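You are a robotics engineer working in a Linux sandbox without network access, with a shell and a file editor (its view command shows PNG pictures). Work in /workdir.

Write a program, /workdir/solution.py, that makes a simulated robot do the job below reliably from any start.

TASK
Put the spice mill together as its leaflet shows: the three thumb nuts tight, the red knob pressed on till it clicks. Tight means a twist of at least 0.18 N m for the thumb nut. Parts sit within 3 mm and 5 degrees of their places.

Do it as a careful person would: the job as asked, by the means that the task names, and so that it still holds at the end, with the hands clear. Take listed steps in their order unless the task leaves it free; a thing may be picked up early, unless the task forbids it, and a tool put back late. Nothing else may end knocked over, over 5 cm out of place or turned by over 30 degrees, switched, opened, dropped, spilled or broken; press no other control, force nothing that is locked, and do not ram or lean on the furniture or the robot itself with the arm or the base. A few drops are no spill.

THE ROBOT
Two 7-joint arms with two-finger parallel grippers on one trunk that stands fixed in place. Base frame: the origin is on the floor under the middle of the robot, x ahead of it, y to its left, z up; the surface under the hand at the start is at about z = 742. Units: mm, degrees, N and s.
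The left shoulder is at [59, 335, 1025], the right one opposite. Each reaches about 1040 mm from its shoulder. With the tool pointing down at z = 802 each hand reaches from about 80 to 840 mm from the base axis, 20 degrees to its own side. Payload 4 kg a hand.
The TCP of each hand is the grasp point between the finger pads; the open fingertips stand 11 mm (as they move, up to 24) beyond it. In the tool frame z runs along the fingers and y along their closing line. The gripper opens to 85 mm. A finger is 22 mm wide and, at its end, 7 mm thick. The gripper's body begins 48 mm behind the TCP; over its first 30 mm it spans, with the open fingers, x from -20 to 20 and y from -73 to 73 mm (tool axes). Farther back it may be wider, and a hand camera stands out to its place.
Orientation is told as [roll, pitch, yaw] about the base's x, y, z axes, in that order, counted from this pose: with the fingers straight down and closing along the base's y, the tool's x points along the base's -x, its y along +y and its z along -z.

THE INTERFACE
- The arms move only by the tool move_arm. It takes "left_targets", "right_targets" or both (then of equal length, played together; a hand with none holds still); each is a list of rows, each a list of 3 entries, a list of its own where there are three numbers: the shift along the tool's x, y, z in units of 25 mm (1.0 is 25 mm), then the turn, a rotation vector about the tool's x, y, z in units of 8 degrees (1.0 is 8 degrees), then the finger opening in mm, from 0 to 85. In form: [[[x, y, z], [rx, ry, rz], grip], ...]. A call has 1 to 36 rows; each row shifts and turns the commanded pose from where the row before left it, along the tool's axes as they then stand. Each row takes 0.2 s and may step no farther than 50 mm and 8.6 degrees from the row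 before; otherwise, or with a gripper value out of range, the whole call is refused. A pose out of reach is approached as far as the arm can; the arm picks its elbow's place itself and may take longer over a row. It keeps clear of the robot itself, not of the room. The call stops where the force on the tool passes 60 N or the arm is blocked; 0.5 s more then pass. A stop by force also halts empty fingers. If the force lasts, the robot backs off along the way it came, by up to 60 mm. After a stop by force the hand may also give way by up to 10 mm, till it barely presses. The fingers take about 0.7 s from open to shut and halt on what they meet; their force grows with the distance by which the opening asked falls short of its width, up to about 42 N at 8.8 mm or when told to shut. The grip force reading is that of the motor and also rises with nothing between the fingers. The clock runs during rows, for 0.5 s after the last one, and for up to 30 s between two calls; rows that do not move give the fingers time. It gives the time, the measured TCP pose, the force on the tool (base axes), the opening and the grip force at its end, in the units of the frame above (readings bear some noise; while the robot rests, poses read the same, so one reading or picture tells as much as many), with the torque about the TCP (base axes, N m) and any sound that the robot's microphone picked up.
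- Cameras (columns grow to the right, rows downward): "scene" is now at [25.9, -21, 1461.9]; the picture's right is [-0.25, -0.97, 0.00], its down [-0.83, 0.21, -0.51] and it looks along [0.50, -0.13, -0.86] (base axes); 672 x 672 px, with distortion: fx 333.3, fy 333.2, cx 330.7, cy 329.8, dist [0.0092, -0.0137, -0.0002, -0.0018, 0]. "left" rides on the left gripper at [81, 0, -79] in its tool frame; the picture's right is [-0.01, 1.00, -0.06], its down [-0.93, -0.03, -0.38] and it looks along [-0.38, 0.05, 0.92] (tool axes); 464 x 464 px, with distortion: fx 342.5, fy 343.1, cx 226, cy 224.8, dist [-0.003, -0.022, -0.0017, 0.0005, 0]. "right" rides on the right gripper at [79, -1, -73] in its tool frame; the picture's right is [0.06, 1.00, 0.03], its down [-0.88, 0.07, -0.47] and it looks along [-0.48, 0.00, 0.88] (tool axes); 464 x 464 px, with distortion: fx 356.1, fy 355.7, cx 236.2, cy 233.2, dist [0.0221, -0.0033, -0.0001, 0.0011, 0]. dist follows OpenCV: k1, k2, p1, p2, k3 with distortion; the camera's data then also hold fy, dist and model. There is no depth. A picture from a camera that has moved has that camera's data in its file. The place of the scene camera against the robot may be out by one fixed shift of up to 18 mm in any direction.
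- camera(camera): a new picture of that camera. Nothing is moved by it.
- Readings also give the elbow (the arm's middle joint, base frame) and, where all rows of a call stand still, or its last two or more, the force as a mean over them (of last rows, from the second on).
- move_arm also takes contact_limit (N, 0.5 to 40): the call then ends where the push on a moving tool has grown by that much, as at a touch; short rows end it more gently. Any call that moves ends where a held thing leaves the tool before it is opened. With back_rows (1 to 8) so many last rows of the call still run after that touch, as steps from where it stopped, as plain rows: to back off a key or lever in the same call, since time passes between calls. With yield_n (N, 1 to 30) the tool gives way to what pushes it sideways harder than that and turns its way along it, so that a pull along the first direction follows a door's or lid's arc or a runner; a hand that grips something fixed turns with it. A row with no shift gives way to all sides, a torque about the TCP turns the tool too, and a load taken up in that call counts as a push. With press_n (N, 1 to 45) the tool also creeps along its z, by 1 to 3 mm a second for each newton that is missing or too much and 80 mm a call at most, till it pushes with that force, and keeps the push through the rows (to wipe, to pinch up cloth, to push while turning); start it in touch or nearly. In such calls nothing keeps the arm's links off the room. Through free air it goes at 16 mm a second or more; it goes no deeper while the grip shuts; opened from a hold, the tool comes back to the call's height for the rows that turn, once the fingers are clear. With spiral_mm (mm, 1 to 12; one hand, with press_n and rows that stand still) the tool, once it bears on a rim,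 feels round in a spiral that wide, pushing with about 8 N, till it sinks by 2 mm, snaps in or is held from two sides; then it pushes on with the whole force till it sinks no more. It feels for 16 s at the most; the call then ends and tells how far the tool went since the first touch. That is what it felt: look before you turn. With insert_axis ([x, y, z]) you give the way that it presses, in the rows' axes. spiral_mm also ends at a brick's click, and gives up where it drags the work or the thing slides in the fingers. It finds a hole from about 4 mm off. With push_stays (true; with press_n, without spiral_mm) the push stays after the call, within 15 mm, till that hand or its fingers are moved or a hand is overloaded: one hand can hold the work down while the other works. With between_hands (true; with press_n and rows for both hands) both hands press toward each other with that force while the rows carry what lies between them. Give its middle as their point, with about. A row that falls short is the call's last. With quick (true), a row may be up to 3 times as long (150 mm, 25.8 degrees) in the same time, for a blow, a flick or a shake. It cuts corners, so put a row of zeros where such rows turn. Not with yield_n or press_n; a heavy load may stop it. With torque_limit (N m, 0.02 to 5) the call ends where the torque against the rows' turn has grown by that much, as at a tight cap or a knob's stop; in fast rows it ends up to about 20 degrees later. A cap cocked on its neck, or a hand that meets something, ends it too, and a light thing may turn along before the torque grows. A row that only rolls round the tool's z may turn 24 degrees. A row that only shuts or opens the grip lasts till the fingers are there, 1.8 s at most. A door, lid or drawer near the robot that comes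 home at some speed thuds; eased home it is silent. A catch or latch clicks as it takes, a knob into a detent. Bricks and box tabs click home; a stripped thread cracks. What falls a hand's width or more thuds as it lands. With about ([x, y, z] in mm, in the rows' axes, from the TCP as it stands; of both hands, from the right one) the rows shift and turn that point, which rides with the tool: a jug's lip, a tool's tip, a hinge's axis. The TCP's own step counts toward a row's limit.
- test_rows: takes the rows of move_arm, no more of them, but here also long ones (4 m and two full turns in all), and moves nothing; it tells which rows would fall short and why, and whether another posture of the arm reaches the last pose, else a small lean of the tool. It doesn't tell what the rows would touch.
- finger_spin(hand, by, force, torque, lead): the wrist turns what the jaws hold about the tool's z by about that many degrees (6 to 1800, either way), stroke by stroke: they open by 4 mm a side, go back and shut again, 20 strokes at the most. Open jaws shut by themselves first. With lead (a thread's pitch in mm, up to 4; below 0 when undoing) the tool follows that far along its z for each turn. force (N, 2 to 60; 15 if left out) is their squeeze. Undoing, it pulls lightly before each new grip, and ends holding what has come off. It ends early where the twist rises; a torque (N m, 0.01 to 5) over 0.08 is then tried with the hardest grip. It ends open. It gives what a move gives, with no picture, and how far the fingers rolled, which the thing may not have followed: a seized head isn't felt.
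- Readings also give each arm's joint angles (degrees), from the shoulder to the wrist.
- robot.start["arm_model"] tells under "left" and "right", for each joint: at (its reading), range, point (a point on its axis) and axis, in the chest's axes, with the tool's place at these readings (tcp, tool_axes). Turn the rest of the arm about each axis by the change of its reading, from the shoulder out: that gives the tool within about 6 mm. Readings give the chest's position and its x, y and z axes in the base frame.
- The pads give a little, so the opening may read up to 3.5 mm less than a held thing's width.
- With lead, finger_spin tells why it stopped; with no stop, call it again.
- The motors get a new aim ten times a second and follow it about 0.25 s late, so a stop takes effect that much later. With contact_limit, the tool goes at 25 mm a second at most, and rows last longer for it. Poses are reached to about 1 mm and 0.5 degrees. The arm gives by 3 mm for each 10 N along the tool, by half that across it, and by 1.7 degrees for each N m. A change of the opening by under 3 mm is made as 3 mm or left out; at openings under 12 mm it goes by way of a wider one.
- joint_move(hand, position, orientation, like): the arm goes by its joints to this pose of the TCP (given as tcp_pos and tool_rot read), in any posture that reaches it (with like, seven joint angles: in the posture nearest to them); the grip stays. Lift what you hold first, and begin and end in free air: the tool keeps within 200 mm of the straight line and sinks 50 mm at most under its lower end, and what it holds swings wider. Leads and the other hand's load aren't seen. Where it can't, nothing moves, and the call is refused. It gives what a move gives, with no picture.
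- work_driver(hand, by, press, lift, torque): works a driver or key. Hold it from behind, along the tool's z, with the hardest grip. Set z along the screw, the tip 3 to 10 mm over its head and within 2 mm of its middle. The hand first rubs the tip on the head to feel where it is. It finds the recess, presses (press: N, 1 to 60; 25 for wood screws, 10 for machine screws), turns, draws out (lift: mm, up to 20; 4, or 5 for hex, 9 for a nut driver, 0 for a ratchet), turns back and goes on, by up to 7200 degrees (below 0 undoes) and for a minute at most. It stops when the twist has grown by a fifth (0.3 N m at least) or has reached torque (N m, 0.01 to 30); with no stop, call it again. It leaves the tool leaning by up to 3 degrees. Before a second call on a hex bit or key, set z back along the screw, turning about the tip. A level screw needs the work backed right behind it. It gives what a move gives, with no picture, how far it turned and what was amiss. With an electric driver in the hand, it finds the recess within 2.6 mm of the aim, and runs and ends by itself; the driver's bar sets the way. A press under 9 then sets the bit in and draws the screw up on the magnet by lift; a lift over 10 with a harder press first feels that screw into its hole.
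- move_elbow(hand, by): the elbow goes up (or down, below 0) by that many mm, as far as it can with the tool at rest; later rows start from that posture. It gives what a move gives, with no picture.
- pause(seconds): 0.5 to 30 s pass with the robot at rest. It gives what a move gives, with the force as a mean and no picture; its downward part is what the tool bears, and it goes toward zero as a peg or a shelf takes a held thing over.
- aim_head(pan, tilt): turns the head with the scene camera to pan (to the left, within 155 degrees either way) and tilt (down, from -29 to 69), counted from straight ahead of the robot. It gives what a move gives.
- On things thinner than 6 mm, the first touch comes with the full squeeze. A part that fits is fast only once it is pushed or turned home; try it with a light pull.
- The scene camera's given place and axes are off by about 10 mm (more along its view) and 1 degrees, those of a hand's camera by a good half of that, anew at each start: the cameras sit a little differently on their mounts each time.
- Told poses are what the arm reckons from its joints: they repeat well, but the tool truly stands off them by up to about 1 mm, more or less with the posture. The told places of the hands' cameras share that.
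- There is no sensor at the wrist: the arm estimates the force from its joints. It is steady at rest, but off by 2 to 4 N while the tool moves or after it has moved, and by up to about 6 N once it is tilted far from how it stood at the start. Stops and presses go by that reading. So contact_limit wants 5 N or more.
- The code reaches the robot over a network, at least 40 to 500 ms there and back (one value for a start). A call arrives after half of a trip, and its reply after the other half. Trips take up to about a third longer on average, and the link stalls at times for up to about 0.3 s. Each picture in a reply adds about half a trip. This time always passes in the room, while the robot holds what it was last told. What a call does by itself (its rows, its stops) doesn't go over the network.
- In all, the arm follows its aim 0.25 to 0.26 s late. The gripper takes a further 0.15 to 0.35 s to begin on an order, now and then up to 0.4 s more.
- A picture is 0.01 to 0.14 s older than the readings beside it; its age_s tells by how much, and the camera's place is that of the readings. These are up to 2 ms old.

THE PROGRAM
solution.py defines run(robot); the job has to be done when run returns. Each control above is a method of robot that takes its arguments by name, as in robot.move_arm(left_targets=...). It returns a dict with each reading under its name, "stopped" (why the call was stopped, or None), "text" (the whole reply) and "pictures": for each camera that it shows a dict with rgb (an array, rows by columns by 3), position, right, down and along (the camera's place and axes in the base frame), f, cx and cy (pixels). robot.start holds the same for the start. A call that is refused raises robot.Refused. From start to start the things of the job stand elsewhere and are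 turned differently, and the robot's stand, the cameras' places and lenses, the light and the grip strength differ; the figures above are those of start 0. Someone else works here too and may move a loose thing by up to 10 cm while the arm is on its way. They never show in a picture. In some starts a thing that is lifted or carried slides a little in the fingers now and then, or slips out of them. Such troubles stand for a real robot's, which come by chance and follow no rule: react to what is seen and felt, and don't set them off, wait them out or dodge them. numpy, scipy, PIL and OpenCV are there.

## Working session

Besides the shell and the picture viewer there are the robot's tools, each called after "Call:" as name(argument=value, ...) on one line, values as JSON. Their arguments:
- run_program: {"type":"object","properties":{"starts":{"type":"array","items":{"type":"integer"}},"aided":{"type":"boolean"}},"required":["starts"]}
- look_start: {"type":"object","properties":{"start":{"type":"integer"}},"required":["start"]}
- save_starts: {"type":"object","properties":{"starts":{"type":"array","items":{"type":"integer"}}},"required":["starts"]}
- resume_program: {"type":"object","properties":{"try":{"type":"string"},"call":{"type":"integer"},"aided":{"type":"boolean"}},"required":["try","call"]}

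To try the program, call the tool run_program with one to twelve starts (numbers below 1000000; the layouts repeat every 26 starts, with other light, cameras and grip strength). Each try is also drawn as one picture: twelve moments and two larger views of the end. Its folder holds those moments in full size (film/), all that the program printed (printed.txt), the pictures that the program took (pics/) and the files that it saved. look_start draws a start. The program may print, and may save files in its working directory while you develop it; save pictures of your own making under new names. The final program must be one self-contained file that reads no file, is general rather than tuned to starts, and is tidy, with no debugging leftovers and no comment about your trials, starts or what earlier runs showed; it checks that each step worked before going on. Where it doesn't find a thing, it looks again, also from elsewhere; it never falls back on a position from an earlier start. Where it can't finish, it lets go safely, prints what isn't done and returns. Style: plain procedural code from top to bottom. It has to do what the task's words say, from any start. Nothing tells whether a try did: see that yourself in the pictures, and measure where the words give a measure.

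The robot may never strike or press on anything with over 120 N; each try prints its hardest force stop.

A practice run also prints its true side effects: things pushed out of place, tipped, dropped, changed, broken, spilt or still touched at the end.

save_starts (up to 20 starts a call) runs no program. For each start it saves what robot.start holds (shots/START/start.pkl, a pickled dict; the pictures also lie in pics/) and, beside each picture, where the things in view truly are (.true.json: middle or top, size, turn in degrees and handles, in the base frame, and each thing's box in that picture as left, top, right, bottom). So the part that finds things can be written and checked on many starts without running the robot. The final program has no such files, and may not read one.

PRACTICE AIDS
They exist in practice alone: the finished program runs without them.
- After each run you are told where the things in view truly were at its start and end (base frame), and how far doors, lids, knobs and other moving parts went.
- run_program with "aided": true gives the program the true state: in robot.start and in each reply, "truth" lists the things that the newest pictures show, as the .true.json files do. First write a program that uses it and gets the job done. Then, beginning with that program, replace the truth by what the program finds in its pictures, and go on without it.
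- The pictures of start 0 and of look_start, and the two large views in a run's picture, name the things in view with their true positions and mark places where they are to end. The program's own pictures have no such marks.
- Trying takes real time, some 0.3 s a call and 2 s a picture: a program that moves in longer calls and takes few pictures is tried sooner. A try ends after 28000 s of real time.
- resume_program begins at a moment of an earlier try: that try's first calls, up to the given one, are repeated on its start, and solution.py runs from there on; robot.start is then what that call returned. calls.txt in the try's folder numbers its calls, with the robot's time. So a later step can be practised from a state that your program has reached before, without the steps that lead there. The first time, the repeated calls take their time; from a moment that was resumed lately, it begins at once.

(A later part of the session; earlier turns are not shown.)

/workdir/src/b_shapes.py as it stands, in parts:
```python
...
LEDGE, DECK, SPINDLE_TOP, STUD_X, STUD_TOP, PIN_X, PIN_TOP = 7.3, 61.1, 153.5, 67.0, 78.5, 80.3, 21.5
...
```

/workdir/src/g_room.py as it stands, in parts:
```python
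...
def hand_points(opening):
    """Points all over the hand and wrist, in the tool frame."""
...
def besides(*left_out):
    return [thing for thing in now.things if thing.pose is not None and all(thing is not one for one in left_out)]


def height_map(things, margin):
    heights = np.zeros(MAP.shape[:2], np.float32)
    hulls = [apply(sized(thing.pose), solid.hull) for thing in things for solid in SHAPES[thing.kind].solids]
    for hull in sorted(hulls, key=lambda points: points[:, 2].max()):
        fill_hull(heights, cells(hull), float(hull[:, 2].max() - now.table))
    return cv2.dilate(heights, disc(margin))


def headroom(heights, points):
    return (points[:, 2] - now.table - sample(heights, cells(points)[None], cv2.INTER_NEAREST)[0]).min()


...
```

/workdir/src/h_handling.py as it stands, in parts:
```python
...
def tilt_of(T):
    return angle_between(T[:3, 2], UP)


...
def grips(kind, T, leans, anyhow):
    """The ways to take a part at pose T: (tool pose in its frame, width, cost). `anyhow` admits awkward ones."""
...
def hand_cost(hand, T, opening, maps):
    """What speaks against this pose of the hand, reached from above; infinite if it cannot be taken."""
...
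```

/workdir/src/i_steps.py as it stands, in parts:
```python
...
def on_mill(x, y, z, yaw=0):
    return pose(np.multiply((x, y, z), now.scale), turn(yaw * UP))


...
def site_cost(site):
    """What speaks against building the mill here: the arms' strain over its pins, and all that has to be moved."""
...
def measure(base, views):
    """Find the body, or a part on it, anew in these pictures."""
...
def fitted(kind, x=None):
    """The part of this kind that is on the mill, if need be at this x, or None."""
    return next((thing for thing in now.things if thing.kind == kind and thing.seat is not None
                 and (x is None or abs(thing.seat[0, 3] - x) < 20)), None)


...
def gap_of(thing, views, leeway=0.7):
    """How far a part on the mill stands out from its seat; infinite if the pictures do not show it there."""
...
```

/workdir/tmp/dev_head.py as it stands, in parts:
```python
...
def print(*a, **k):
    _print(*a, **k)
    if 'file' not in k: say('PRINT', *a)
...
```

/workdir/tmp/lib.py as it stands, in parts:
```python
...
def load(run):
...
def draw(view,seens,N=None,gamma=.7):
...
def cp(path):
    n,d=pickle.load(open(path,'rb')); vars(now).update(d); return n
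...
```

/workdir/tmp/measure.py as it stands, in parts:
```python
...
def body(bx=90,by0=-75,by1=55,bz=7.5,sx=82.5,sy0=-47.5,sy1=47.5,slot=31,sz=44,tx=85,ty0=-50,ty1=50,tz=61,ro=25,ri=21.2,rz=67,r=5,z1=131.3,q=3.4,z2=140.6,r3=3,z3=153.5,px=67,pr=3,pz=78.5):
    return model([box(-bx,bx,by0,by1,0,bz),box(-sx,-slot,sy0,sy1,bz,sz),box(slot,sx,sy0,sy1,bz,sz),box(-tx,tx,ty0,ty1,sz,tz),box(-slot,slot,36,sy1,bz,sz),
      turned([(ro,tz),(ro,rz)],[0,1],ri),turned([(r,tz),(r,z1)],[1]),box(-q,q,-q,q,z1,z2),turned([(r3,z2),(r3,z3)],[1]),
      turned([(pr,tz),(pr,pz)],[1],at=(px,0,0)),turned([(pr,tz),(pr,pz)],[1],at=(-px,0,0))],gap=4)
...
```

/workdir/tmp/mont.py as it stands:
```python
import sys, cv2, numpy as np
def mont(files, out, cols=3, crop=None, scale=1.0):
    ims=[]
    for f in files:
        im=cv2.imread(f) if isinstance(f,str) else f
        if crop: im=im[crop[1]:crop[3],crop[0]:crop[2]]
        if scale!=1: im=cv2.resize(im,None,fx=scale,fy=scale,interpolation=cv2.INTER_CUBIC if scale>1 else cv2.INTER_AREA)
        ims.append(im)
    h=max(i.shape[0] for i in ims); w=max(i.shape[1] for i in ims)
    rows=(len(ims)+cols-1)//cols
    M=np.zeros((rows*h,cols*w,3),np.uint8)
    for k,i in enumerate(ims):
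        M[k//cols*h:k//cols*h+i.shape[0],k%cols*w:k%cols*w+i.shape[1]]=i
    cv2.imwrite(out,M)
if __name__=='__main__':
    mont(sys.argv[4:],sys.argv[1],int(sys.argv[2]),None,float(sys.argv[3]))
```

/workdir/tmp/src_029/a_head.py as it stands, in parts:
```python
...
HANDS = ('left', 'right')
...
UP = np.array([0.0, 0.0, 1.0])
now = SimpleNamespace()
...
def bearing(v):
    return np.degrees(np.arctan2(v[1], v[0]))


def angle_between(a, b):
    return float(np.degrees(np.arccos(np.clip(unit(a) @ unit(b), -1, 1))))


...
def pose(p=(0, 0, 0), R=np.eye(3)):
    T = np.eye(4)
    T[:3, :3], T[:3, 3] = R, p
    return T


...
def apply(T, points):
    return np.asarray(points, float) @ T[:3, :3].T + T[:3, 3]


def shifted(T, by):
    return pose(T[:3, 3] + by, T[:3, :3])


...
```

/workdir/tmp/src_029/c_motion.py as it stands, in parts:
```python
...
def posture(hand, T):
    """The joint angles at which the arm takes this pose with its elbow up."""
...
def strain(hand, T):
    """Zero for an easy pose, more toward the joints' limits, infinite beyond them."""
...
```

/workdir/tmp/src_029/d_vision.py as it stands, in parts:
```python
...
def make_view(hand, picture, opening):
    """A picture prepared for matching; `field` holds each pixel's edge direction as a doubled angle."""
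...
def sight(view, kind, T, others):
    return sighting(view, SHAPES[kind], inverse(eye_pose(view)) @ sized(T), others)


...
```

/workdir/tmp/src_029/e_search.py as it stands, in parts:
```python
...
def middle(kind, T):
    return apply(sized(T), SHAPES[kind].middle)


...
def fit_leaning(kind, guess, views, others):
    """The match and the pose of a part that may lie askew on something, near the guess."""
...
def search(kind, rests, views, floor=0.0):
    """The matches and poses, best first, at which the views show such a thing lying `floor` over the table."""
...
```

View /workdir/tmp/m.png

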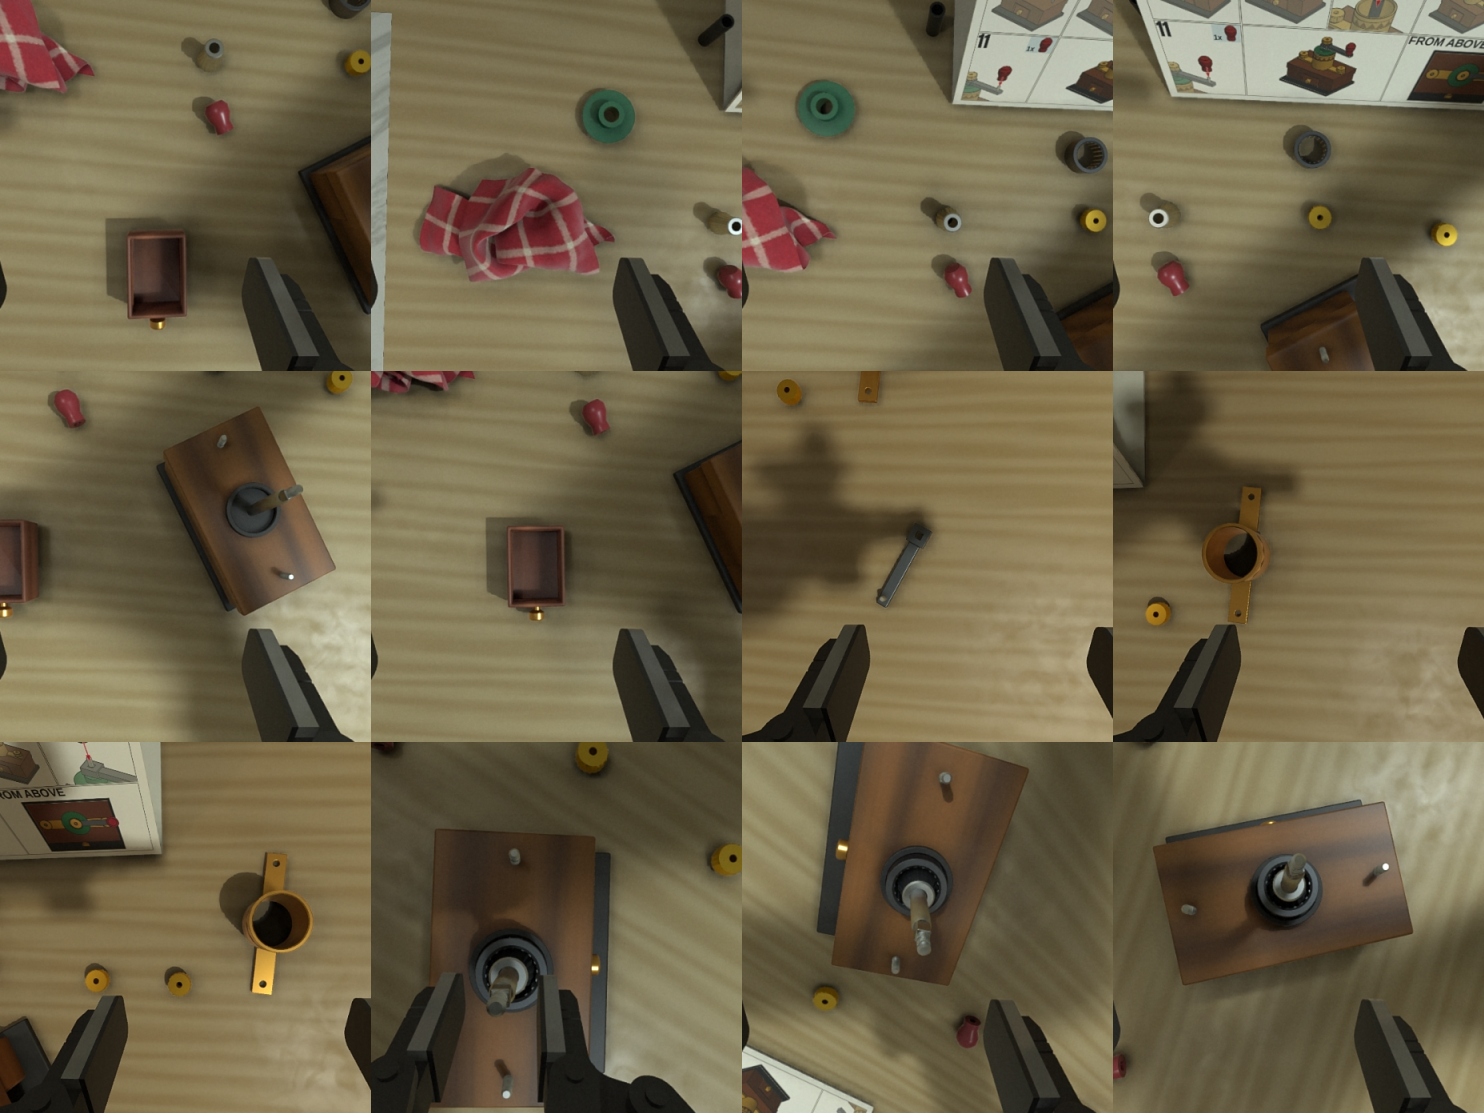

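```bash
cd /workdir && grep -v "fit .* inspect\|fit_leaning\|move_elbow" runs/033_start16/log.txt | cut -c1-200 | head -40; cat > tmp/t13.py <<'EOF'
exec(open('/workdir/tmp/lib.py').read())
cp('runs/033_start16/cp_02.pkl')
B=now.body.pose; print(B[:3,3],bearing(B[:3,0]),now.scale,now.table,site_cost(B))
d=[t for t in now.things if t.kind=='drawer'][0]
goal=B@on_mill(0,-45,LEDGE+1.6)
maps=[height_map(besides(d),m) for m in (2,8)]
for grip,w,c in grips('drawer',goal,(0,-12,12,20,28),False):
    at=goal@grip
    for h in HANDS:
        print(h,round(bearing(at[:3,0])),round(90-angle_between(at[:3,0],UP)),hand_cost(h,at,w+8,maps),strain(h,at),strain(h,shifted(at,70*UP)),strain(h, shifted(at, 60 * UP - 55 * B[:3, 1])),posture(h,at).round(),headroom(maps[0],apply(at,hand_points(round(w+8)))))
EOF
python3 tmp/t13.py; echo; sed -n '195,232p' runs/032_start13/calls.txt | tr '\n' ';'; sed -n '/DONE stack sleeve/,/DONE stack hopper/p' runs/033_start13/log.txt | cut -c1-220
```

```text
  36   54    > joint_move {'hand': 'left', 'position': [480.0, 520.0, 1022.0], 'orientation': [0.0, 0.0, 180.0], 'like': [-23.72212389963999, 21.889876372272244, 0.0, 83.58150962461576, 0.0, 74.528614
  66  114 checkpoint 01
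  66  114 DONE take_stock
  69  138   fit 1 look_at cover 0.67 [-0.38  0.02  0.01] [-0.  0. -0.] true [-0.2  0.1 -0.7] tilt 0
  69  138   fit 2 look_at cover 0.67 [0.   0.   0.01] [-0.  0. -0.] true [-0.2  0.1 -0.7] tilt 0
  72  141   fit 3 look_at cover 0.65 [ 0.02 -0.23  0.05] [-0.    0.   -0.01] true [-0.2  0.4 -0.7] tilt 0
  72  141   fit 4 look_at cover 0.67 [0.04 0.12 0.09] [-0.  0.  0.] true [-0.2  0.2 -0.8] tilt 0
  77  148   fit 5 measure_hold cover 0.72 [-0.09  0.12 -0.04] [-0.01  0.01 -0.  ] true [-0.1  0.3 -1.2] tilt 0
  77  148   fit 6 measure_hold cover 0.74 [-0.19 -0.09 -0.26] [-0.39  0.39 -0.  ] true [ 0.4  0.7 -0.4] tilt 0
  77  148    hold cover 0.0 0.72 0.74 [-0.55 -0.25 -0.8 ] 0.58
  79  153   fit 7 measure_hold cover 0.57 [-0.05 -0.02 -0.03] [-0.02  0.01 -0.  ] true [-0.4  0.  -0.7] tilt 0
  79  153   fit 8 measure_hold cover 0.58 [-0.22 -0.16 -0.13] [-0.34  0.34 -0.  ] true [ 0.   0.3 -0.1] tilt 0
  79  153    hold cover 0.72 0.57 0.58 [-0.42 -0.32 -0.66] 0.51
  85  170   fit 9 look_at body 0.57 [-0.07  0.1   0.08] [ 0.  -0.   0.1] true [-0.3  0.7  0.1] tilt 0
  85  170   fit 10 look_at body 0.57 [0.01 0.   0.06] [-0. -0.  0.] true [-0.3  0.7  0. ] tilt 0
  88  173   fit 11 look_at body 0.57 [-0.09  0.01 -0.22] [-0.   -0.   -0.14] true [-0.2  0.7  0.2] tilt 0
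  88  173   fit 12 look_at body 0.57 [ 0.03  0.   -0.02] [-0.   -0.    0.06] true [-0.3  0.7  0.3] tilt 0
 103  208   fit 13 slide_body body 0.50 [ 0.59 -0.21 -1.73] [-0.    0.   -0.22] true [ 0.1  0.7 -2.3] tilt 0
 103  208 checkpoint 02
 103  208 DONE make_room
 106  225   fit 14 look_at drawer 0.49 [-0.18 -0.35 -0.01] [ 0.   -0.   -0.09] true [0.1 0.4 0.7] tilt 0
 106  225   fit 15 look_at drawer 0.50 [-0.13 -0.18  0.2 ] [ 0.   -0.    0.04] true [0.2 0.5 0.5] tilt 0
 109  228   fit 16 look_at drawer 0.36 [ 0.02  0.01 -0.22] [ 0.   -0.   -0.05] true [0.2 0.5 0.7] tilt 0
 109  228   fit 17 look_at drawer 0.44 [-0.01 -0.02  0.09] [ 0.   -0.    0.02] true [0.2 0.5 0.6] tilt 0
 119  238   fit 18 measure_hold drawer 0.29 [ 0.14 -0.16 -0.  ] [0.   0.01 0.28] true [ 0.   0.1 -0.2] tilt 0
 119  238   fit 19 measure_hold drawer 0.41 [ 0.05  0.02 -0.58] [-0.18  0.23  0.  ] true [-0.8 -0.5  0.1] tilt 0
 119  238    hold drawer 0.0 0.29 0.41 [ 0.95  0.45 -0.23] 2.72
 121  241   fit 20 measure_hold drawer 0.33 [ 0.04  0.14 -0.  ] [-0.01 -0.    0.01] true [ 0.1  0.9 -0.3] tilt 0
 121  241   fit 21 measure_hold drawer 0.48 [ 0.01  0.02 -0.6 ] [-0.43  0.05 -0.  ] true [-0.1 -0.5  1.5] tilt 0
 121  241    hold drawer 0.29 0.33 0.48 [ 0.21  1.5  -1.75] 2.56
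 126  258   fit 22 look_at drawer 0.54 [ 0.01 -0.13 -0.08] [ 0.   -0.   -0.08] true [-0.2  0.1  1.1] tilt 0
 126  258   fit 23 look_at drawer 0.53 [-0.01 -0.05 -0.07] [ 0.   -0.    0.02] true [-0.2  0.2  1.2] tilt 0
 129  261   fit 24 look_at drawer 0.51 [ 0.12  0.29 -0.19] [-0.   -0.   -0.02] true [-0.3 -0.9  1.4] tilt 0
 129  261   fit 25 look_at drawer 0.52 [ 0.04 -0.07  0.02] [-0.   -0.    0.03] true [-0.4 -0.9  1.4] tilt 0
 135  268   fit 26 measure_hold drawer 0.47 [-0.04  0.18  0.02] [ 0.01  0.01 -0.24] true [-0.8 -1.1  1.2] tilt 0
 135  268   fit 27 measure_hold drawer 0.47 [0.02 0.1  0.32] [ 0.36 -0.04  0.  ] true [-0.8 -1.   0.9] tilt 0
 135  268    hold drawer 0.0 0.47 0.47 [-0.05  0.07  0.34] 0.44
 137  270   fit 28 measure_hold drawer 0.46 [-0.03  0.03  0.02] [-0.01 -0.01 -0.04] true [-0.9 -1.   0.5] tilt 0
 137  270   fit 29 measure_hold drawer 0.46 [0.03 0.07 0.33] [ 0.35 -0.04  0.  ] true [-0.9 -0.9  0.2] tilt 0
 137  270    hold drawer 0.47 0.46 0.46 [-0.03 -0.1   0.35] 0.35
[522.53 -76.59 750.61] 100.25364078334513 0.947107206045457 748.1421807283737 0.0990666643038608
left -170 0 inf 0.8906305740900189 1.0796718899123106 1.7395482906704882 [ 37.  62.   0.  51.   0.  67. 133.] -14.493211704397027
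right -170 0 inf inf inf inf [ 27.  53.   0.  72.  -0.  55. 163.] -14.493211704397027
left -170 -12 inf 0.22191037114901035 0.26229545801420895 0.8039174006191636 [ 42.  57.   0.  65.  12.  52. 121.] -14.145872468552511
right -170 -12 inf 0.9782525925976358 0.946385324273341 1.0009966955853669 [ 29.  47.   0.  88.   7.  34. 156.] -14.145872468552511
left -170 12 inf 1.7549017009413266 inf inf [ 33.  72.   0.  29.  -8.  88. 138.] 10.770397003173457
right -170 12 inf inf inf inf [ 25.  62.   0.  53.  -3.  77. 166.] 10.770397003173457
left -170 20 inf inf inf inf [ 31.  86.   0.   0. -14. 109. 136.] 9.572355054930654
right -170 20 inf inf inf inf [ 24.  70.   0.  35.  -5.  93. 166.] 9.572355054930654
left -170 28 inf inf inf inf [ 29.  87.   0.   0. -19. 114. 136.] 8.579359694433151
right -170 28 inf inf inf inf [ 24.  87.   0.   0.  -7. 120. 164.] 8.579359694433151
left 10 0 inf 0.43862764793065023 0.6276689637529425 1.2212908500340176 [ 37.  62.   0.  51.   0.  67. -47.] -0.03506369381295826
right 10 0 inf 0.0 0.0 0.3251315481363482 [ 27.  53.   0.  72.  -0.  55. -17.] -0.03506369381295826
left 10 -12 inf 1.2037785883379304 inf inf [ 33.  72.   0.  29.  -8.  88. -42.] 10.770397003173457
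right 10 -12 1.9307991143185492 0.34155122615128636 0.5200470024858116 inf [ 25.  62.   0.  53.  -3.  77. -14.] 10.770397003173457
left 10 12 inf 0.0 0.0 0.44172789039913596 [ 42.  57.   0.  65.  12.  52. -59.] -18.126560942102515
right 10 12 inf 0.06432127879100212 0.0 0.0 [ 29.  47.   0.  88.   7.  34. -24.] -18.126560942102515
left 10 20 inf 0.0 0.0 0.0 [ 45.  55.   0.  73.  24.  44. -71.] -45.63628669803256
right 10 20 inf 0.9549179866323906 0.3339528341555808 0.048057008735865735 [ 31.  44.   0.  97.  20.  21. -38.] -45.63628669803256
left 10 28 inf 0.0 0.0 0.0 [ 48.  54.   0.  79.  40.  39. -88.] -48.661044093478836
right 10 28 inf inf 1.1232470518682973 0.9260087976364813 [ 33.  43.   0. 106.  65.  11. -85.] -48.661044093478836

195 403.4 s move_arm;196 405.4 s move_elbow;197 405.7 s camera;198 407.1 s move_arm;199 409.3 s move_arm;200 409.7 s camera;201 411.2 s move_arm;202 412.2 s move_arm;203 419.7 s move_arm;204 421.3 s move_arm;205 427.4 s move_arm;206 429.0 s move_arm;207 430.6 s move_arm;208 448.0 s move_arm;209 449.6 s move_arm;210 467.0 s move_arm;211 468.4 s move_arm;212 469.7 s move_arm;213 471.6 s move_arm;214 471.8 s camera;215 477.8 s move_arm;216 478.1 s camera;217 481.9 s move_arm;218 482.2 s camera;219 485.8 s move_arm;220 486.1 s camera;221 490.0 s move_arm;222 491.4 s move_elbow;223 491.9 s camera;224 494.7 s move_arm;225 497.3 s move_arm;226 502.5 s move_arm;227 502.8 s camera;228 505.4 s move_arm;229 505.7 s camera;230 508.2 s move_arm;231 509.7 s move_elbow;232 510.1 s camera; 225  471 DONE stack sleeve
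 227  476    > joint_move {'hand': 'left', 'position': [480.0, 520.0, 1018.3264328593475], 'orientation': [0.0, 0.0, 180.0], 'like': [-23.72212389963999, 22.026757305733714, 0.0, 84.06915458868446, 0.0, 73.90408814457109
 229  482    > move_elbow {'hand': 'right', 'by': 36.783064422057805}  [0.0, -1.1, 0.0]
 230  484   fit 79 look_at hopper 0.71 [ 0.24 -0.16  0.25] [-0.    0.   -0.05] true [-0.5  0.6  0.4] tilt 0
 230  484   fit 80 look_at hopper 0.71 [ 0.05 -0.02  0.34] [-0.    0.   -0.01] true [-0.5  0.7  0.1] tilt 0
 233  488   fit 81 look_at hopper 0.70 [-0.08 -0.18  0.15] [-0.    0.   -0.02] true [-0.4  0.8 -0. ] tilt 0
 233  488   fit 82 look_at hopper 0.71 [ 0.05  0.07 -0.01] [-0.    0.   -0.02] true [-0.5  0.8 -0. ] tilt 0
 240  498   fit 83 measure_hold hopper 0.72 [-0.39 -0.05 -0.08] [-0.03  0.02  0.21] true [-0.4  0.8 -1.1] tilt 0
 240  498   fit 84 measure_hold hopper 0.73 [ 0.03 -0.15  0.07] [0.04 0.01 0.  ] true [-0.3  0.7 -0.6] tilt 0
 240  498    hold hopper 0.0 0.72 0.73 [-0.41 -0.02 -0.51] 0.21
 242  505    > move_elbow {'hand': 'right', 'by': 30.328095720135934}  [-0.5, -1.3, -3.9]
 243  507   fit 85 measure_hold hopper 0.55 [ 0.02 -0.13 -0.02] [ 0.06 -0.01 -0.09] true [-0.4  0.  -0.6] tilt 0
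 243  507   fit 86 measure_hold hopper 0.62 [0.1  0.11 0.22] [ 0.52 -0.26  0.  ] true [-0.2  0.4  0.1] tilt 0
 243  507    hold hopper 0.72 0.55 0.62 [-0.15 -0.56 -0.8 ] 0.65
 246  511   fit 87 measure_hold hopper 0.60 [ 0.01 -0.06 -0.03] [0.05 0.01 0.02] true [-0.1  0.2 -0.3] tilt 0
 246  511   fit 88 measure_hold hopper 0.64 [-0.01  0.12  0.34] [ 0.42 -0.21  0.  ] true [0.1 0.4 0.4] tilt 0
 246  511    hold hopper 0.55 0.6 0.64 [-0.17 -0.29 -0.69] 0.51
 246  511   fit 89 measure body 0.56 [-0.03 -0.02  0.25] [ 0.   -0.   -0.05] true [-0.2  0.6  0.3] tilt 0
 246  511   fit 90 measure body 0.56 [-0.06 -0.79  0.47] [-0.   -0.   -0.06] true [-0.2  0.6  0.1] tilt 0
 246  511   fit 91 measure body 0.56 [-0.  -0.   0.3] [0.   0.   0.01] true [-0.2  0.6  0. ] tilt 0
 249  522    left 0.73
 252  525   fit 92 gap_of hopper 0.72 [0.22 0.   0.51] [-0.    0.    0.32] true [ 0.8 -0.   0. ] tilt 0
 252  525    gap hopper [-0.48  0.    1.11] 0.72
 252  525 checkpoint 07
 252  525 DONE stack hopper
```

```bash
cd /workdir && cat > tmp/calls.py <<'EOF'
import sys,glob,os,json
run=sys.argv[1]; a,b=map(int,sys.argv[2:4])
pics=sorted((f for f in glob.glob(run+'/pics/*.png') if '/000_' not in f),key=lambda f:int(os.path.basename(f).split('_')[0]))
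i=0; on=False; t0=0
for l in open(run+'/calls.txt'):
    n,t,_,name=l.split()[:4]; s=''
    if name=='camera':
        k=int(os.path.basename(pics[i]).split('_')[0]); s=os.path.basename(pics[i])+' '+str(json.load(open(pics[i][:-3]+'json'))['position']); i+=1
        if k>=a: on=True
        if k>b: break
    if on: print(n,name,'%.1f'%(float(t)-t0),s)
    t0=float(t)
EOF
python3 tmp/calls.py runs/032_start13 229 251; P=runs/032_start13/pics; python3 - <<'EOF'
import sys; sys.path.insert(0,'/workdir/tmp')
from mont import mont
P='/workdir/runs/032_start13/pics/'
mont([P+f for f in('229_right.png','232_right.png','235_right.png')],'/workdir/tmp/m.png',3,(50,130,420,440),1.4)
EOF
```

```text
194 camera 0.3 229_right.png [719.6, -375.7, 931.2]
195 move_arm 6.4 
196 move_elbow 2.0 
197 camera 0.3 232_right.png [581.7, -77.1, 1097.8]
198 move_arm 1.4 
199 move_arm 2.2 
200 camera 0.4 235_right.png [592.1, -54.4, 1062.8]
201 move_arm 1.5 
202 move_arm 1.0 
203 move_arm 7.5 
204 move_arm 1.6 
205 move_arm 6.1 
206 move_arm 1.6 
207 move_arm 1.6 
208 move_arm 17.4 
209 move_arm 1.6 
210 move_arm 17.4 
211 move_arm 1.4 
212 move_arm 1.3 
213 move_arm 1.9 
214 camera 0.2 251_right.png [592.7, -70.5, 1014.8]
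215 move_arm 6.0 
```

View /workdir/tmp/m.png

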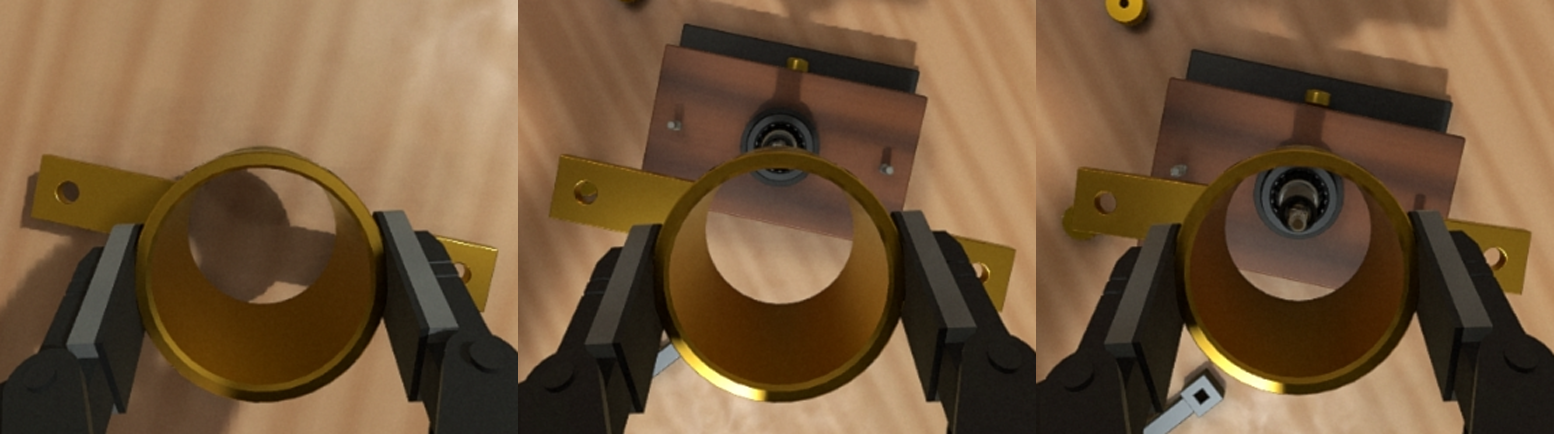

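```bash
cd /workdir && python3 - <<'EOF'
import glob,re
for run in sorted(glob.glob('runs/02[7-9]_*')+glob.glob('runs/033_*')):
    kind=None; seq=[]; out=[]
    for l in open(run+'/log.txt'):
        m=re.search(r'   hold (\w+)',l)
        if m: kind=m[1]
        m=re.search(r'^ *\d+ +(\d+)    left (\S+)',l)
        if m: seq.append('%s@%s'%(m[2],m[1]))
        elif seq and ('DONE' in l or 'gap' in l or 'PRINT' in l):
            if len(seq)>1: out.append(kind+':'+','.join(seq))
            seq=[]
    print(run[5:],' | '.join(out))
EOF
cat > tmp/t14.py <<'EOF'
exec(open('/workdir/tmp/lib.py').read())
cp('runs/033_start13/cp_07.pkl')
run='runs/032_start13'
def pv(n,o=85):
    f=glob.glob(run+'/pics/%03d_*.png'%n)[0]; p=json.load(open(f[:-3]+'json')); p['rgb']=cv2.imread(f)[:,:,::-1]
    return make_view(f.split('_')[-1][:-4],p,o)
V=[pv(n) for n in (254,256,258,261)]
measure(now.body,V); h=fitted('hopper'); print(now.body.pose[:3,3])
print(gap_of(h,V))
t=time.time(); s,T=fit_leaning('hopper',h.pose,V,besides(h)); print(s,middle('hopper',T),tilt_of(T),bearing(T[:3,0]),time.time()-t)
mont([draw(v,[sight(v,'hopper',T,besides(h))],180) for v in V],'tmp/m.png',4)
EOF
python3 tmp/t14.py; python3 tmp/calls.py runs/032_start13 261 304
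```

```text
027_start0 cover:13.44@948,-0.26@956 | crank:6.67@990,-0.23@994
027_start11 
027_start2 hopper:16.89@456,-2.01@476 | cover:14.64@963,-0.16@971
027_start3 
027_start4 cover:14.84@1057,3.74@1070,0.34@1075
027_start6 
027_start8 
027_start9 
028_start1 nut:10.49@1238,4.49@1243
028_start10 
028_start12 
028_start4 cover:8.58@1032,-1.22@1042
028_start5 
028_start6 nut:9.45@856,8.55@866,6.65@884
028_start7 nut:10.76@1142,6.26@1151
028_start9 
029_start27 hopper:16.35@475,1.25@492
029_start28 
029_start29 cover:7.03@1035,-0.37@1043
029_start31 
029_start33 
029_start34 
029_start36 ring:3.85@382,-0.25@395
029_start37 
033_start13 
033_start14 
033_start16 
[576.24 -79.54 738.55]
   gap hopper [ 0.61 -0.66  3.08] 0.14
inf
0.26031277664374336 [570.36 -86.1  836.93] 19.874609521361275 -39.44571176500577 1.130232334136963
223 camera 0.5 261_right.png [552.8, -40.8, 1025.9]
224 move_arm 2.8 
225 move_arm 2.6 
226 move_arm 5.2 
227 camera 0.3 266_right.png [464.0, -81.2, 1052.8]
228 move_arm 2.6 
229 camera 0.3 268_right.png [574.4, -150.6, 1051.7]
230 move_arm 2.5 
231 move_elbow 1.5 
232 camera 0.4 271_right.png [574.4, -10.2, 1052.0]
233 move_arm 14.6 
234 move_elbow 1.3 
235 camera 0.3 275_right.png [592.9, -192.2, 1008.3]
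236 move_arm 3.7 
237 camera 0.3 277_right.png [561.2, -119.8, 1021.5]
238 move_arm 3.6 
239 camera 0.2 279_right.png [666.2, -48.5, 992.8]
240 move_arm 3.9 
241 move_elbow 1.6 
242 camera 0.3 282_right.png [563.5, -81.3, 1018.2]
243 move_arm 8.6 
244 move_elbow 1.4 
245 camera 0.3 285_right.png [574.6, -173.0, 1009.0]
246 move_arm 3.8 
247 camera 0.3 288_right.png [539.8, -101.4, 1022.3]
248 move_arm 3.6 
249 camera 0.3 290_right.png [640.5, -26.3, 989.6]
250 move_arm 4.0 
251 move_elbow 1.5 
252 camera 0.4 293_right.png [539.8, -62.9, 1018.1]
253 move_arm 8.3 
254 move_elbow 1.5 
255 camera 0.2 296_right.png [540.6, -133.7, 1008.7]
256 move_arm 3.8 
257 camera 0.3 298_right.png [498.2, -66.1, 1021.9]
258 move_arm 3.6 
259 camera 0.3 300_right.png [592.0, 18.2, 992.7]
260 move_arm 3.9 
261 move_elbow 1.6 
262 camera 0.3 304_right.png [496.1, -27.7, 1023.4]
263 move_arm 6.6 
264 move_arm 3.4 
```

View /workdir/tmp/m.png

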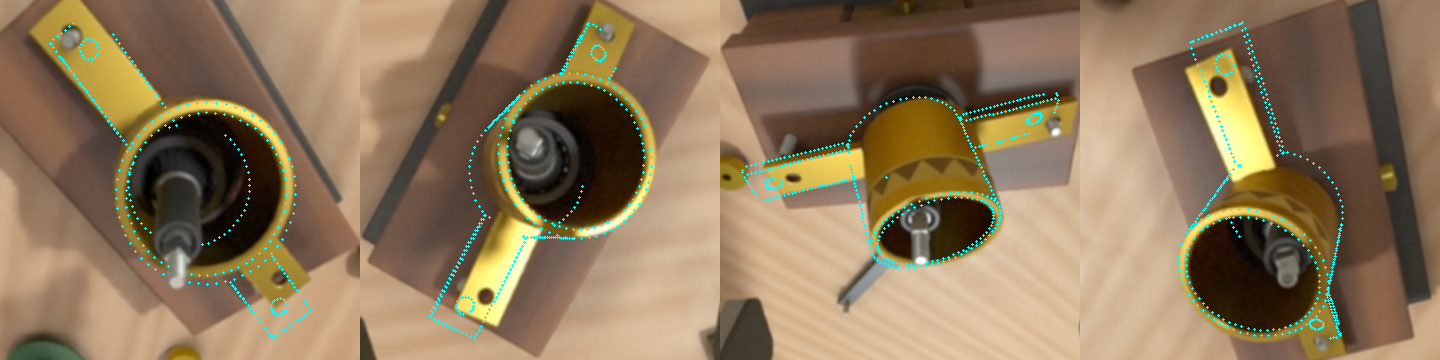

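```bash
cd /workdir && python3 tmp/calls.py runs/032_start17 88 150 | tr '\n' ';'; echo; echo; python3 tmp/calls.py runs/032_start14 88 160 | tr '\n' ';'; echo; sed -n '/DONE make_room/,/DONE shut_drawer/p' runs/033_start14/log.txt | cut -c1-200
```

```text
70 camera 0.0 088_left.png [561.3, -120.4, 921.3];71 move_arm 2.2 ;72 move_arm 1.5 ;73 camera 0.1 091_left.png [560.9, -119.3, 877.1];74 move_arm 2.6 ;75 move_arm 0.8 ;76 move_arm 1.2 ;77 move_arm 1.7 ;78 camera 0.1 097_left.png [560.8, -118.9, 883.0];79 move_arm 4.3 ;80 camera 0.2 099_left.png [512.8, 148.3, 877.4];81 move_arm 3.2 ;82 move_arm 1.2 ;83 move_arm 1.6 ;84 move_arm 4.5 ;85 camera 0.1 105_left.png [703.2, 57.3, 941.9];86 move_arm 1.2 ;87 move_arm 1.6 ;88 camera 0.0 109_left.png [703.7, 57.0, 898.3];89 move_arm 2.7 ;90 move_arm 0.8 ;91 move_arm 0.7 ;92 move_arm 0.9 ;93 move_arm 0.7 ;94 move_arm 1.2 ;95 move_arm 1.8 ;96 camera 0.1 118_left.png [703.0, 59.0, 903.5];97 move_arm 1.9 ;98 camera 0.1 120_left.png [670.4, 75.5, 898.8];99 move_arm 3.3 ;100 move_arm 1.1 ;101 move_arm 1.6 ;102 move_arm 2.6 ;103 camera 0.1 126_left.png [692.5, 41.0, 906.2];104 move_arm 1.2 ;105 move_arm 1.6 ;106 camera 0.0 129_left.png [692.2, 41.3, 860.5];107 move_arm 2.7 ;108 move_arm 1.4 ;109 move_arm 1.8 ;110 camera 0.0 133_left.png [691.8, 40.6, 865.7];111 move_arm 5.4 ;112 move_elbow 1.2 ;113 camera 0.1 137_left.png [473.1, -55.9, 1020.9];114 move_arm 3.2 ;115 camera 0.1 139_left.png [399.0, -49.2, 910.0];116 move_arm 2.2 ;117 move_arm 1.2 ;118 move_arm 0.7 ;119 move_arm 0.8 ;120 move_arm 3.5 ;121 move_arm 1.2 ;122 move_arm 2.4 ;123 move_arm 5.6 ;124 camera 0.0 149_left.png [692.5, 38.9, 858.2];125 move_arm 3.2 ;126 move_arm 1.1 ;127 move_arm 1.6 ;128 move_arm 1.2 ;129 move_arm 2.3 ;130 move_arm 2.2 ;

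72 camera 0.1 092_right.png [315.9, 189.0, 891.6];73 move_arm 1.3 ;74 move_arm 1.5 ;75 camera 0.3 095_right.png [316.5, 190.9, 847.5];76 move_arm 2.7 ;77 move_arm 0.8 ;78 move_arm 1.3 ;79 move_arm 1.9 ;80 camera 0.0 101_right.png [316.2, 190.2, 853.3];81 move_arm 8.0 ;82 move_arm 1.2 ;83 camera 0.1 105_right.png [571.5, -178.1, 1013.1];84 move_arm 3.2 ;85 camera 0.1 107_right.png [607.5, -245.9, 900.0];86 move_arm 2.2 ;87 move_arm 1.2 ;88 move_arm 0.8 ;89 move_arm 0.7 ;90 move_arm 0.8 ;91 move_arm 0.8 ;92 move_arm 0.8 ;93 move_arm 0.8 ;94 move_arm 0.8 ;95 move_arm 1.3 ;96 move_arm 1.4 ;97 move_arm 1.0 ;98 move_arm 7.8 ;99 move_arm 2.4 ;100 camera 0.1 124_right.png [317.4, 190.3, 846.5];101 move_arm 2.9 ;102 move_arm 1.6 ;103 move_arm 1.6 ;104 move_arm 1.0 ;105 move_arm 2.4 ;106 move_elbow 1.2 ;107 move_arm 2.2 ;108 camera 0.1 133_right.png [316.4, 190.4, 894.2];109 move_arm 1.2 ;110 move_arm 1.6 ;111 camera 0.1 136_right.png [316.2, 188.5, 847.3];112 move_arm 2.8 ;113 move_arm 0.8 ;114 move_arm 1.2 ;115 move_arm 1.8 ;116 camera 0.1 142_right.png [317.1, 188.6, 854.3];117 move_arm 7.9 ;118 move_arm 1.2 ;119 move_elbow 1.2 ;120 camera 0.1 147_right.png [570.8, -178.1, 1013.5];121 move_arm 3.2 ;122 camera 0.1 149_right.png [607.7, -243.9, 901.3];123 move_arm 2.2 ;124 move_arm 1.2 ;125 move_arm 4.8 ;126 move_arm 1.2 ;127 move_arm 1.6 ;128 move_arm 2.0 ;129 move_elbow 1.1 ;130 camera 0.1 158_right.png [600.5, -231.9, 928.4];131 move_arm 1.9 ;132 move_arm 3.6 ;133 move_arm 6.9 ;134 move_arm 2.0 ;135 move_arm 1.2 ;136 move_arm 1.4 ;137 move_arm 1.8 ;
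  68  118 DONE make_room
  70  138    > joint_move {'hand': 'left', 'position': [480.0, 520.0, 1013.6121815944713], 'orientation': [0.0, 0.0, 180.0], 'like': [-23.72212389963999, 22.20994296274718, 0.0, 84.68571693678791, 0.0
  72  147   fit 1 look_at drawer 0.52 [ 0.4  -0.16 -0.47] [ 0.    0.   -0.18] true [-0.2 -0.1  0.7] tilt 0
  72  147   fit 2 look_at drawer 0.53 [ 0.19 -0.03 -0.33] [0.   0.   0.02] true [-0.4 -0.   1. ] tilt 0
  75  150   fit 3 look_at drawer 0.50 [0.12 0.05 0.34] [ 0.   -0.    0.13] true [-0.5 -0.1  0.6] tilt 0
  75  150   fit 4 look_at drawer 0.50 [-0.2  -0.04  0.19] [0.   0.   0.04] true [-0.3 -0.   0.5] tilt 0
  80  156   fit 5 measure_hold drawer 0.47 [0.29 0.01 0.01] [ 0.05 -0.05  0.04] true [-1.1 -0.1  0.2] tilt 0
  80  156   fit 6 measure_hold drawer 0.47 [0.48 0.02 0.02] [ 0.02 -0.36  0.  ] true [-1.1 -0.1  0.2] tilt 0
  80  156    hold drawer 0.0 0.47 0.47 [0.37 0.01 0.03] 0.41
  81  156    > move_arm {} stopped in row 7 (right hand): the held thing left the tool; the commanded pose is now the measured one [0.9, -1.8, 0.3]
  81  158 PRINT Setback: the right hand did not get where it should: stopped in row 7 (right hand): the held thing left the tool; the commanded pose is now the measured one
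  90  176 finds [(0.66, [567.0, -83.0, 770.0], 90), (0.63, [560.0, -86.0, 770.0], 90), (0.54, [437.0, 170.0, 751.0], 0), (0.5, [437.0, 170.0, 751.0], 180), (0.44, [453.0, 166.0, 750.0], 0), (0.35, [56
  92  200    > move_elbow {'hand': 'left', 'by': 59.13510119748594}  [0.9, -0.8, 1.2]
  99  213    > move_elbow {'hand': 'left', 'by': 23.319521804500482}  [2.1, -1.1, 0.3]
 100  215   fit 7 inspect drawer 0.11 [ 0.13 -0.26 -0.12] [ 0.    0.   -0.02] true [-130.8  250.6  -19.2] tilt 0
 100  215   fit 8 inspect drawer 0.09 [-0.54 -0.   -0.1 ] [0.  0.  0.6] true [-119.2  254.1  -19.2] tilt 0
 100  215   fit 9 inspect drawer 0.13 [-0.13  0.06 -0.35] [-0.   -0.    0.09] true [-122.6  260.8  -19. ] tilt 0
 100  215   fit 10 inspect drawer 0.14 [-0.09 -0.16 -0.36] [ 0.    0.   -0.83] true [-139.2  251.8  -19. ] tilt 0
 100  215   fit 11 fit_leaning drawer 0.17 [-0.31  0.08  1.34] [ 1.17 -0.39 -0.33] true [-132.9  254.7  -18.3] tilt 0
 100  215   fit 12 fit_leaning drawer 0.14 [-0.16 -0.64 -2.45] [-0.84 -1.37 -0.08] true [-133.   247.9  -14.5] tilt 0
 100  215   fit 13 fit_leaning drawer 0.12 [-0.51 -0.18 -1.32] [-0.34 -0.08 -0.75] true [-132.7  255.   -15.7] tilt 0
 100  215 inspect drawer 0.14 90.0 true [-139.2  251.8  -19. ] tilt 0
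 102  223    > move_elbow {'hand': 'left', 'by': 26.061691455760183}  [0.8, 1.2, 1.5]
 105  228    > move_elbow {'hand': 'left', 'by': 32.72794705086221}  [-0.7, 0.7, -1.6]
 108  234    > move_elbow {'hand': 'left', 'by': 32.25383267584152}  [0.6, -0.7, 1.3]
 111  239    > move_elbow {'hand': 'left', 'by': 36.16377528486805}  [1.9, -0.5, 0.4]
 112  241   fit 14 inspect drawer 0.51 [ 0.12  0.17 -0.05] [ 0.  -0.   0.2] true [-0.3  0.6  0.3] tilt 0
 112  241   fit 15 inspect drawer 0.46 [ 0.22  0.23 -0.05] [-0.    0.    0.32] true [-0.1  0.4  0. ] tilt 0
 112  241   fit 16 inspect drawer 0.36 [-0.15  0.23  0.27] [ 0.   -0.    0.11] true [-15.7   5.1   0.4] tilt 0
 112  241   fit 17 inspect drawer 0.29 [-0.13  0.28  0.08] [-0.    0.    0.32] true [-15.7   5.    0.4] tilt 0
 112  241   fit 18 inspect drawer 0.23 [-0.08  0.11  0.03] [0.   0.   0.33] true [-3.3  1.5  0.4] tilt 0
 112  241   fit 19 inspect drawer 0.22 [0.02 0.15 0.09] [-0.   -0.    0.52] true [-3.5  1.5  0.2] tilt 0
 112  241   fit 20 inspect drawer 0.13 [-0.03  0.22  0.28] [0.   0.   0.16] true [ -5.4  -7.7 -12.3] tilt 0
 112  241   fit 21 fit_leaning drawer 0.52 [ 0.01  0.12 -0.74] [-0.62 -0.41  0.16] true [-0.3  0.5  0.1] tilt 0
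 112  241   fit 22 fit_leaning drawer 0.35 [-0.24  0.38 -0.09] [ 1.24 -1.58 -0.49] true [1.5 0.2 2.4] tilt 0
 112  241   fit 23 fit_leaning drawer 0.29 [-0.24  0.09 -0.14] [ 0.42 -1.13  0.15] true [1.4 0.5 2.5] tilt 0
 112  241 inspect drawer 0.51 0.0 true [-0.3  0.6  0.3] tilt 0
 114  246    > joint_move {'hand': 'left', 'position': [480.0, 520.0, 1013.6121815944713], 'orientation': [0.0, 0.0, 180.0], 'like': [-23.72212389963999, 22.20994296274718, 0.0, 84.68571693678791, 0.0
 116  255   fit 24 look_at drawer 0.56 [ 0.18  0.1  -0.55] [0.   0.   0.08] true [-0.5  0.5  0.9] tilt 0
 116  255   fit 25 look_at drawer 0.56 [ 0.12 -0.05 -0.27] [ 0.    0.   -0.03] true [-0.6  0.5  1.1] tilt 0
 119  258   fit 26 look_at drawer 0.52 [-0.31  0.16  0.52] [ 0.    0.   -0.07] true [-1.1  0.4  0.6] tilt 0
 119  258   fit 27 look_at drawer 0.49 [-0.29  0.03  0.29] [ 0.  0. -0.] true [-0.8  0.3  0.3] tilt 0
 126  267   fit 28 measure_hold drawer 0.46 [ 0.06  0.05 -0.03] [ 0.02 -0.03  0.05] true [-0.4  0.1  0.9] tilt 0
 126  267   fit 29 measure_hold drawer 0.47 [ 0.46 -0.11 -0.05] [-0.11 -0.36 -0.  ] true [-0.4  0.1  0.9] tilt 0
 126  267    hold drawer 0.0 0.46 0.47 [ 0.13  0.06 -0.07] 0.4
 131  279   fit 30 measure_hold drawer 0.46 [-0.12 -0.03  0.  ] [0.02 0.   0.08] true [ 0.  -0.5  0.2] tilt 0
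 131  279   fit 31 measure_hold drawer 0.47 [-0.05 -0.04  0.32] [ 0.06  0.03 -0.  ] true [ 0.1 -0.5  0.4] tilt 0
 131  279    hold drawer 0.46 0.46 0.47 [-0.17 -0.07 -0.18] 0.11
 131  279   fit 32 measure body 0.62 [ 0.05  0.26 -0.21] [ 0.   -0.    0.06] true [ 0.1 -0.4  0.1] tilt 0
 131  279   fit 33 measure body 0.62 [ 0.02  0.3  -0.32] [ 0.   -0.    0.05] true [ 0.1 -0.5  0.2] tilt 0
 131  279   fit 34 measure body 0.62 [-0.04  0.06 -0.13] [ 0. -0. -0.] true [ 0.1 -0.5  0.2] tilt 0
 139  293   fit 35 measure body 0.59 [-0.84  0.72 -0.2 ] [ 0. -0. -0.] true [ 1.  -1.2  0.4] tilt 0
 139  293   fit 36 measure body 0.17 [-0.26 -0.22 -0.1 ] [-0.   -0.    0.23] true [3.6 3.  0.3] tilt 0
 142  299    > move_arm {'contact_limit': 6.0} stopped in row 32 (right hand): touch [1.5, -3.7, -1.7]
 143  306    > move_arm {'contact_limit': 6.0} stopped in row 6 (right hand): touch [2.5, -2.9, -0.5]
 143  308 drawer short 1.88
 147  312   fit 37 gap_of drawer 0.48 [-0.27  0.21 -0.01] [-0.03  0.06  0.  ] true [ 0.6 -1.4  1.4] tilt 0
 147  312    gap drawer [-0.16 -0.01  0.58] 0.48
 147  312 checkpoint 03
 147  312 DONE shut_drawer
```

```bash
cd /workdir && A=runs/032_start17/pics; B=runs/032_start14/pics; python3 tmp/mont.py tmp/m.png 4 0.85 $A/133_left.png $A/137_left.png $A/139_left.png $A/149_left.png $B/101_right.png $B/105_right.png $B/107_right.png $B/124_right.png
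```

```text
(no output)
```

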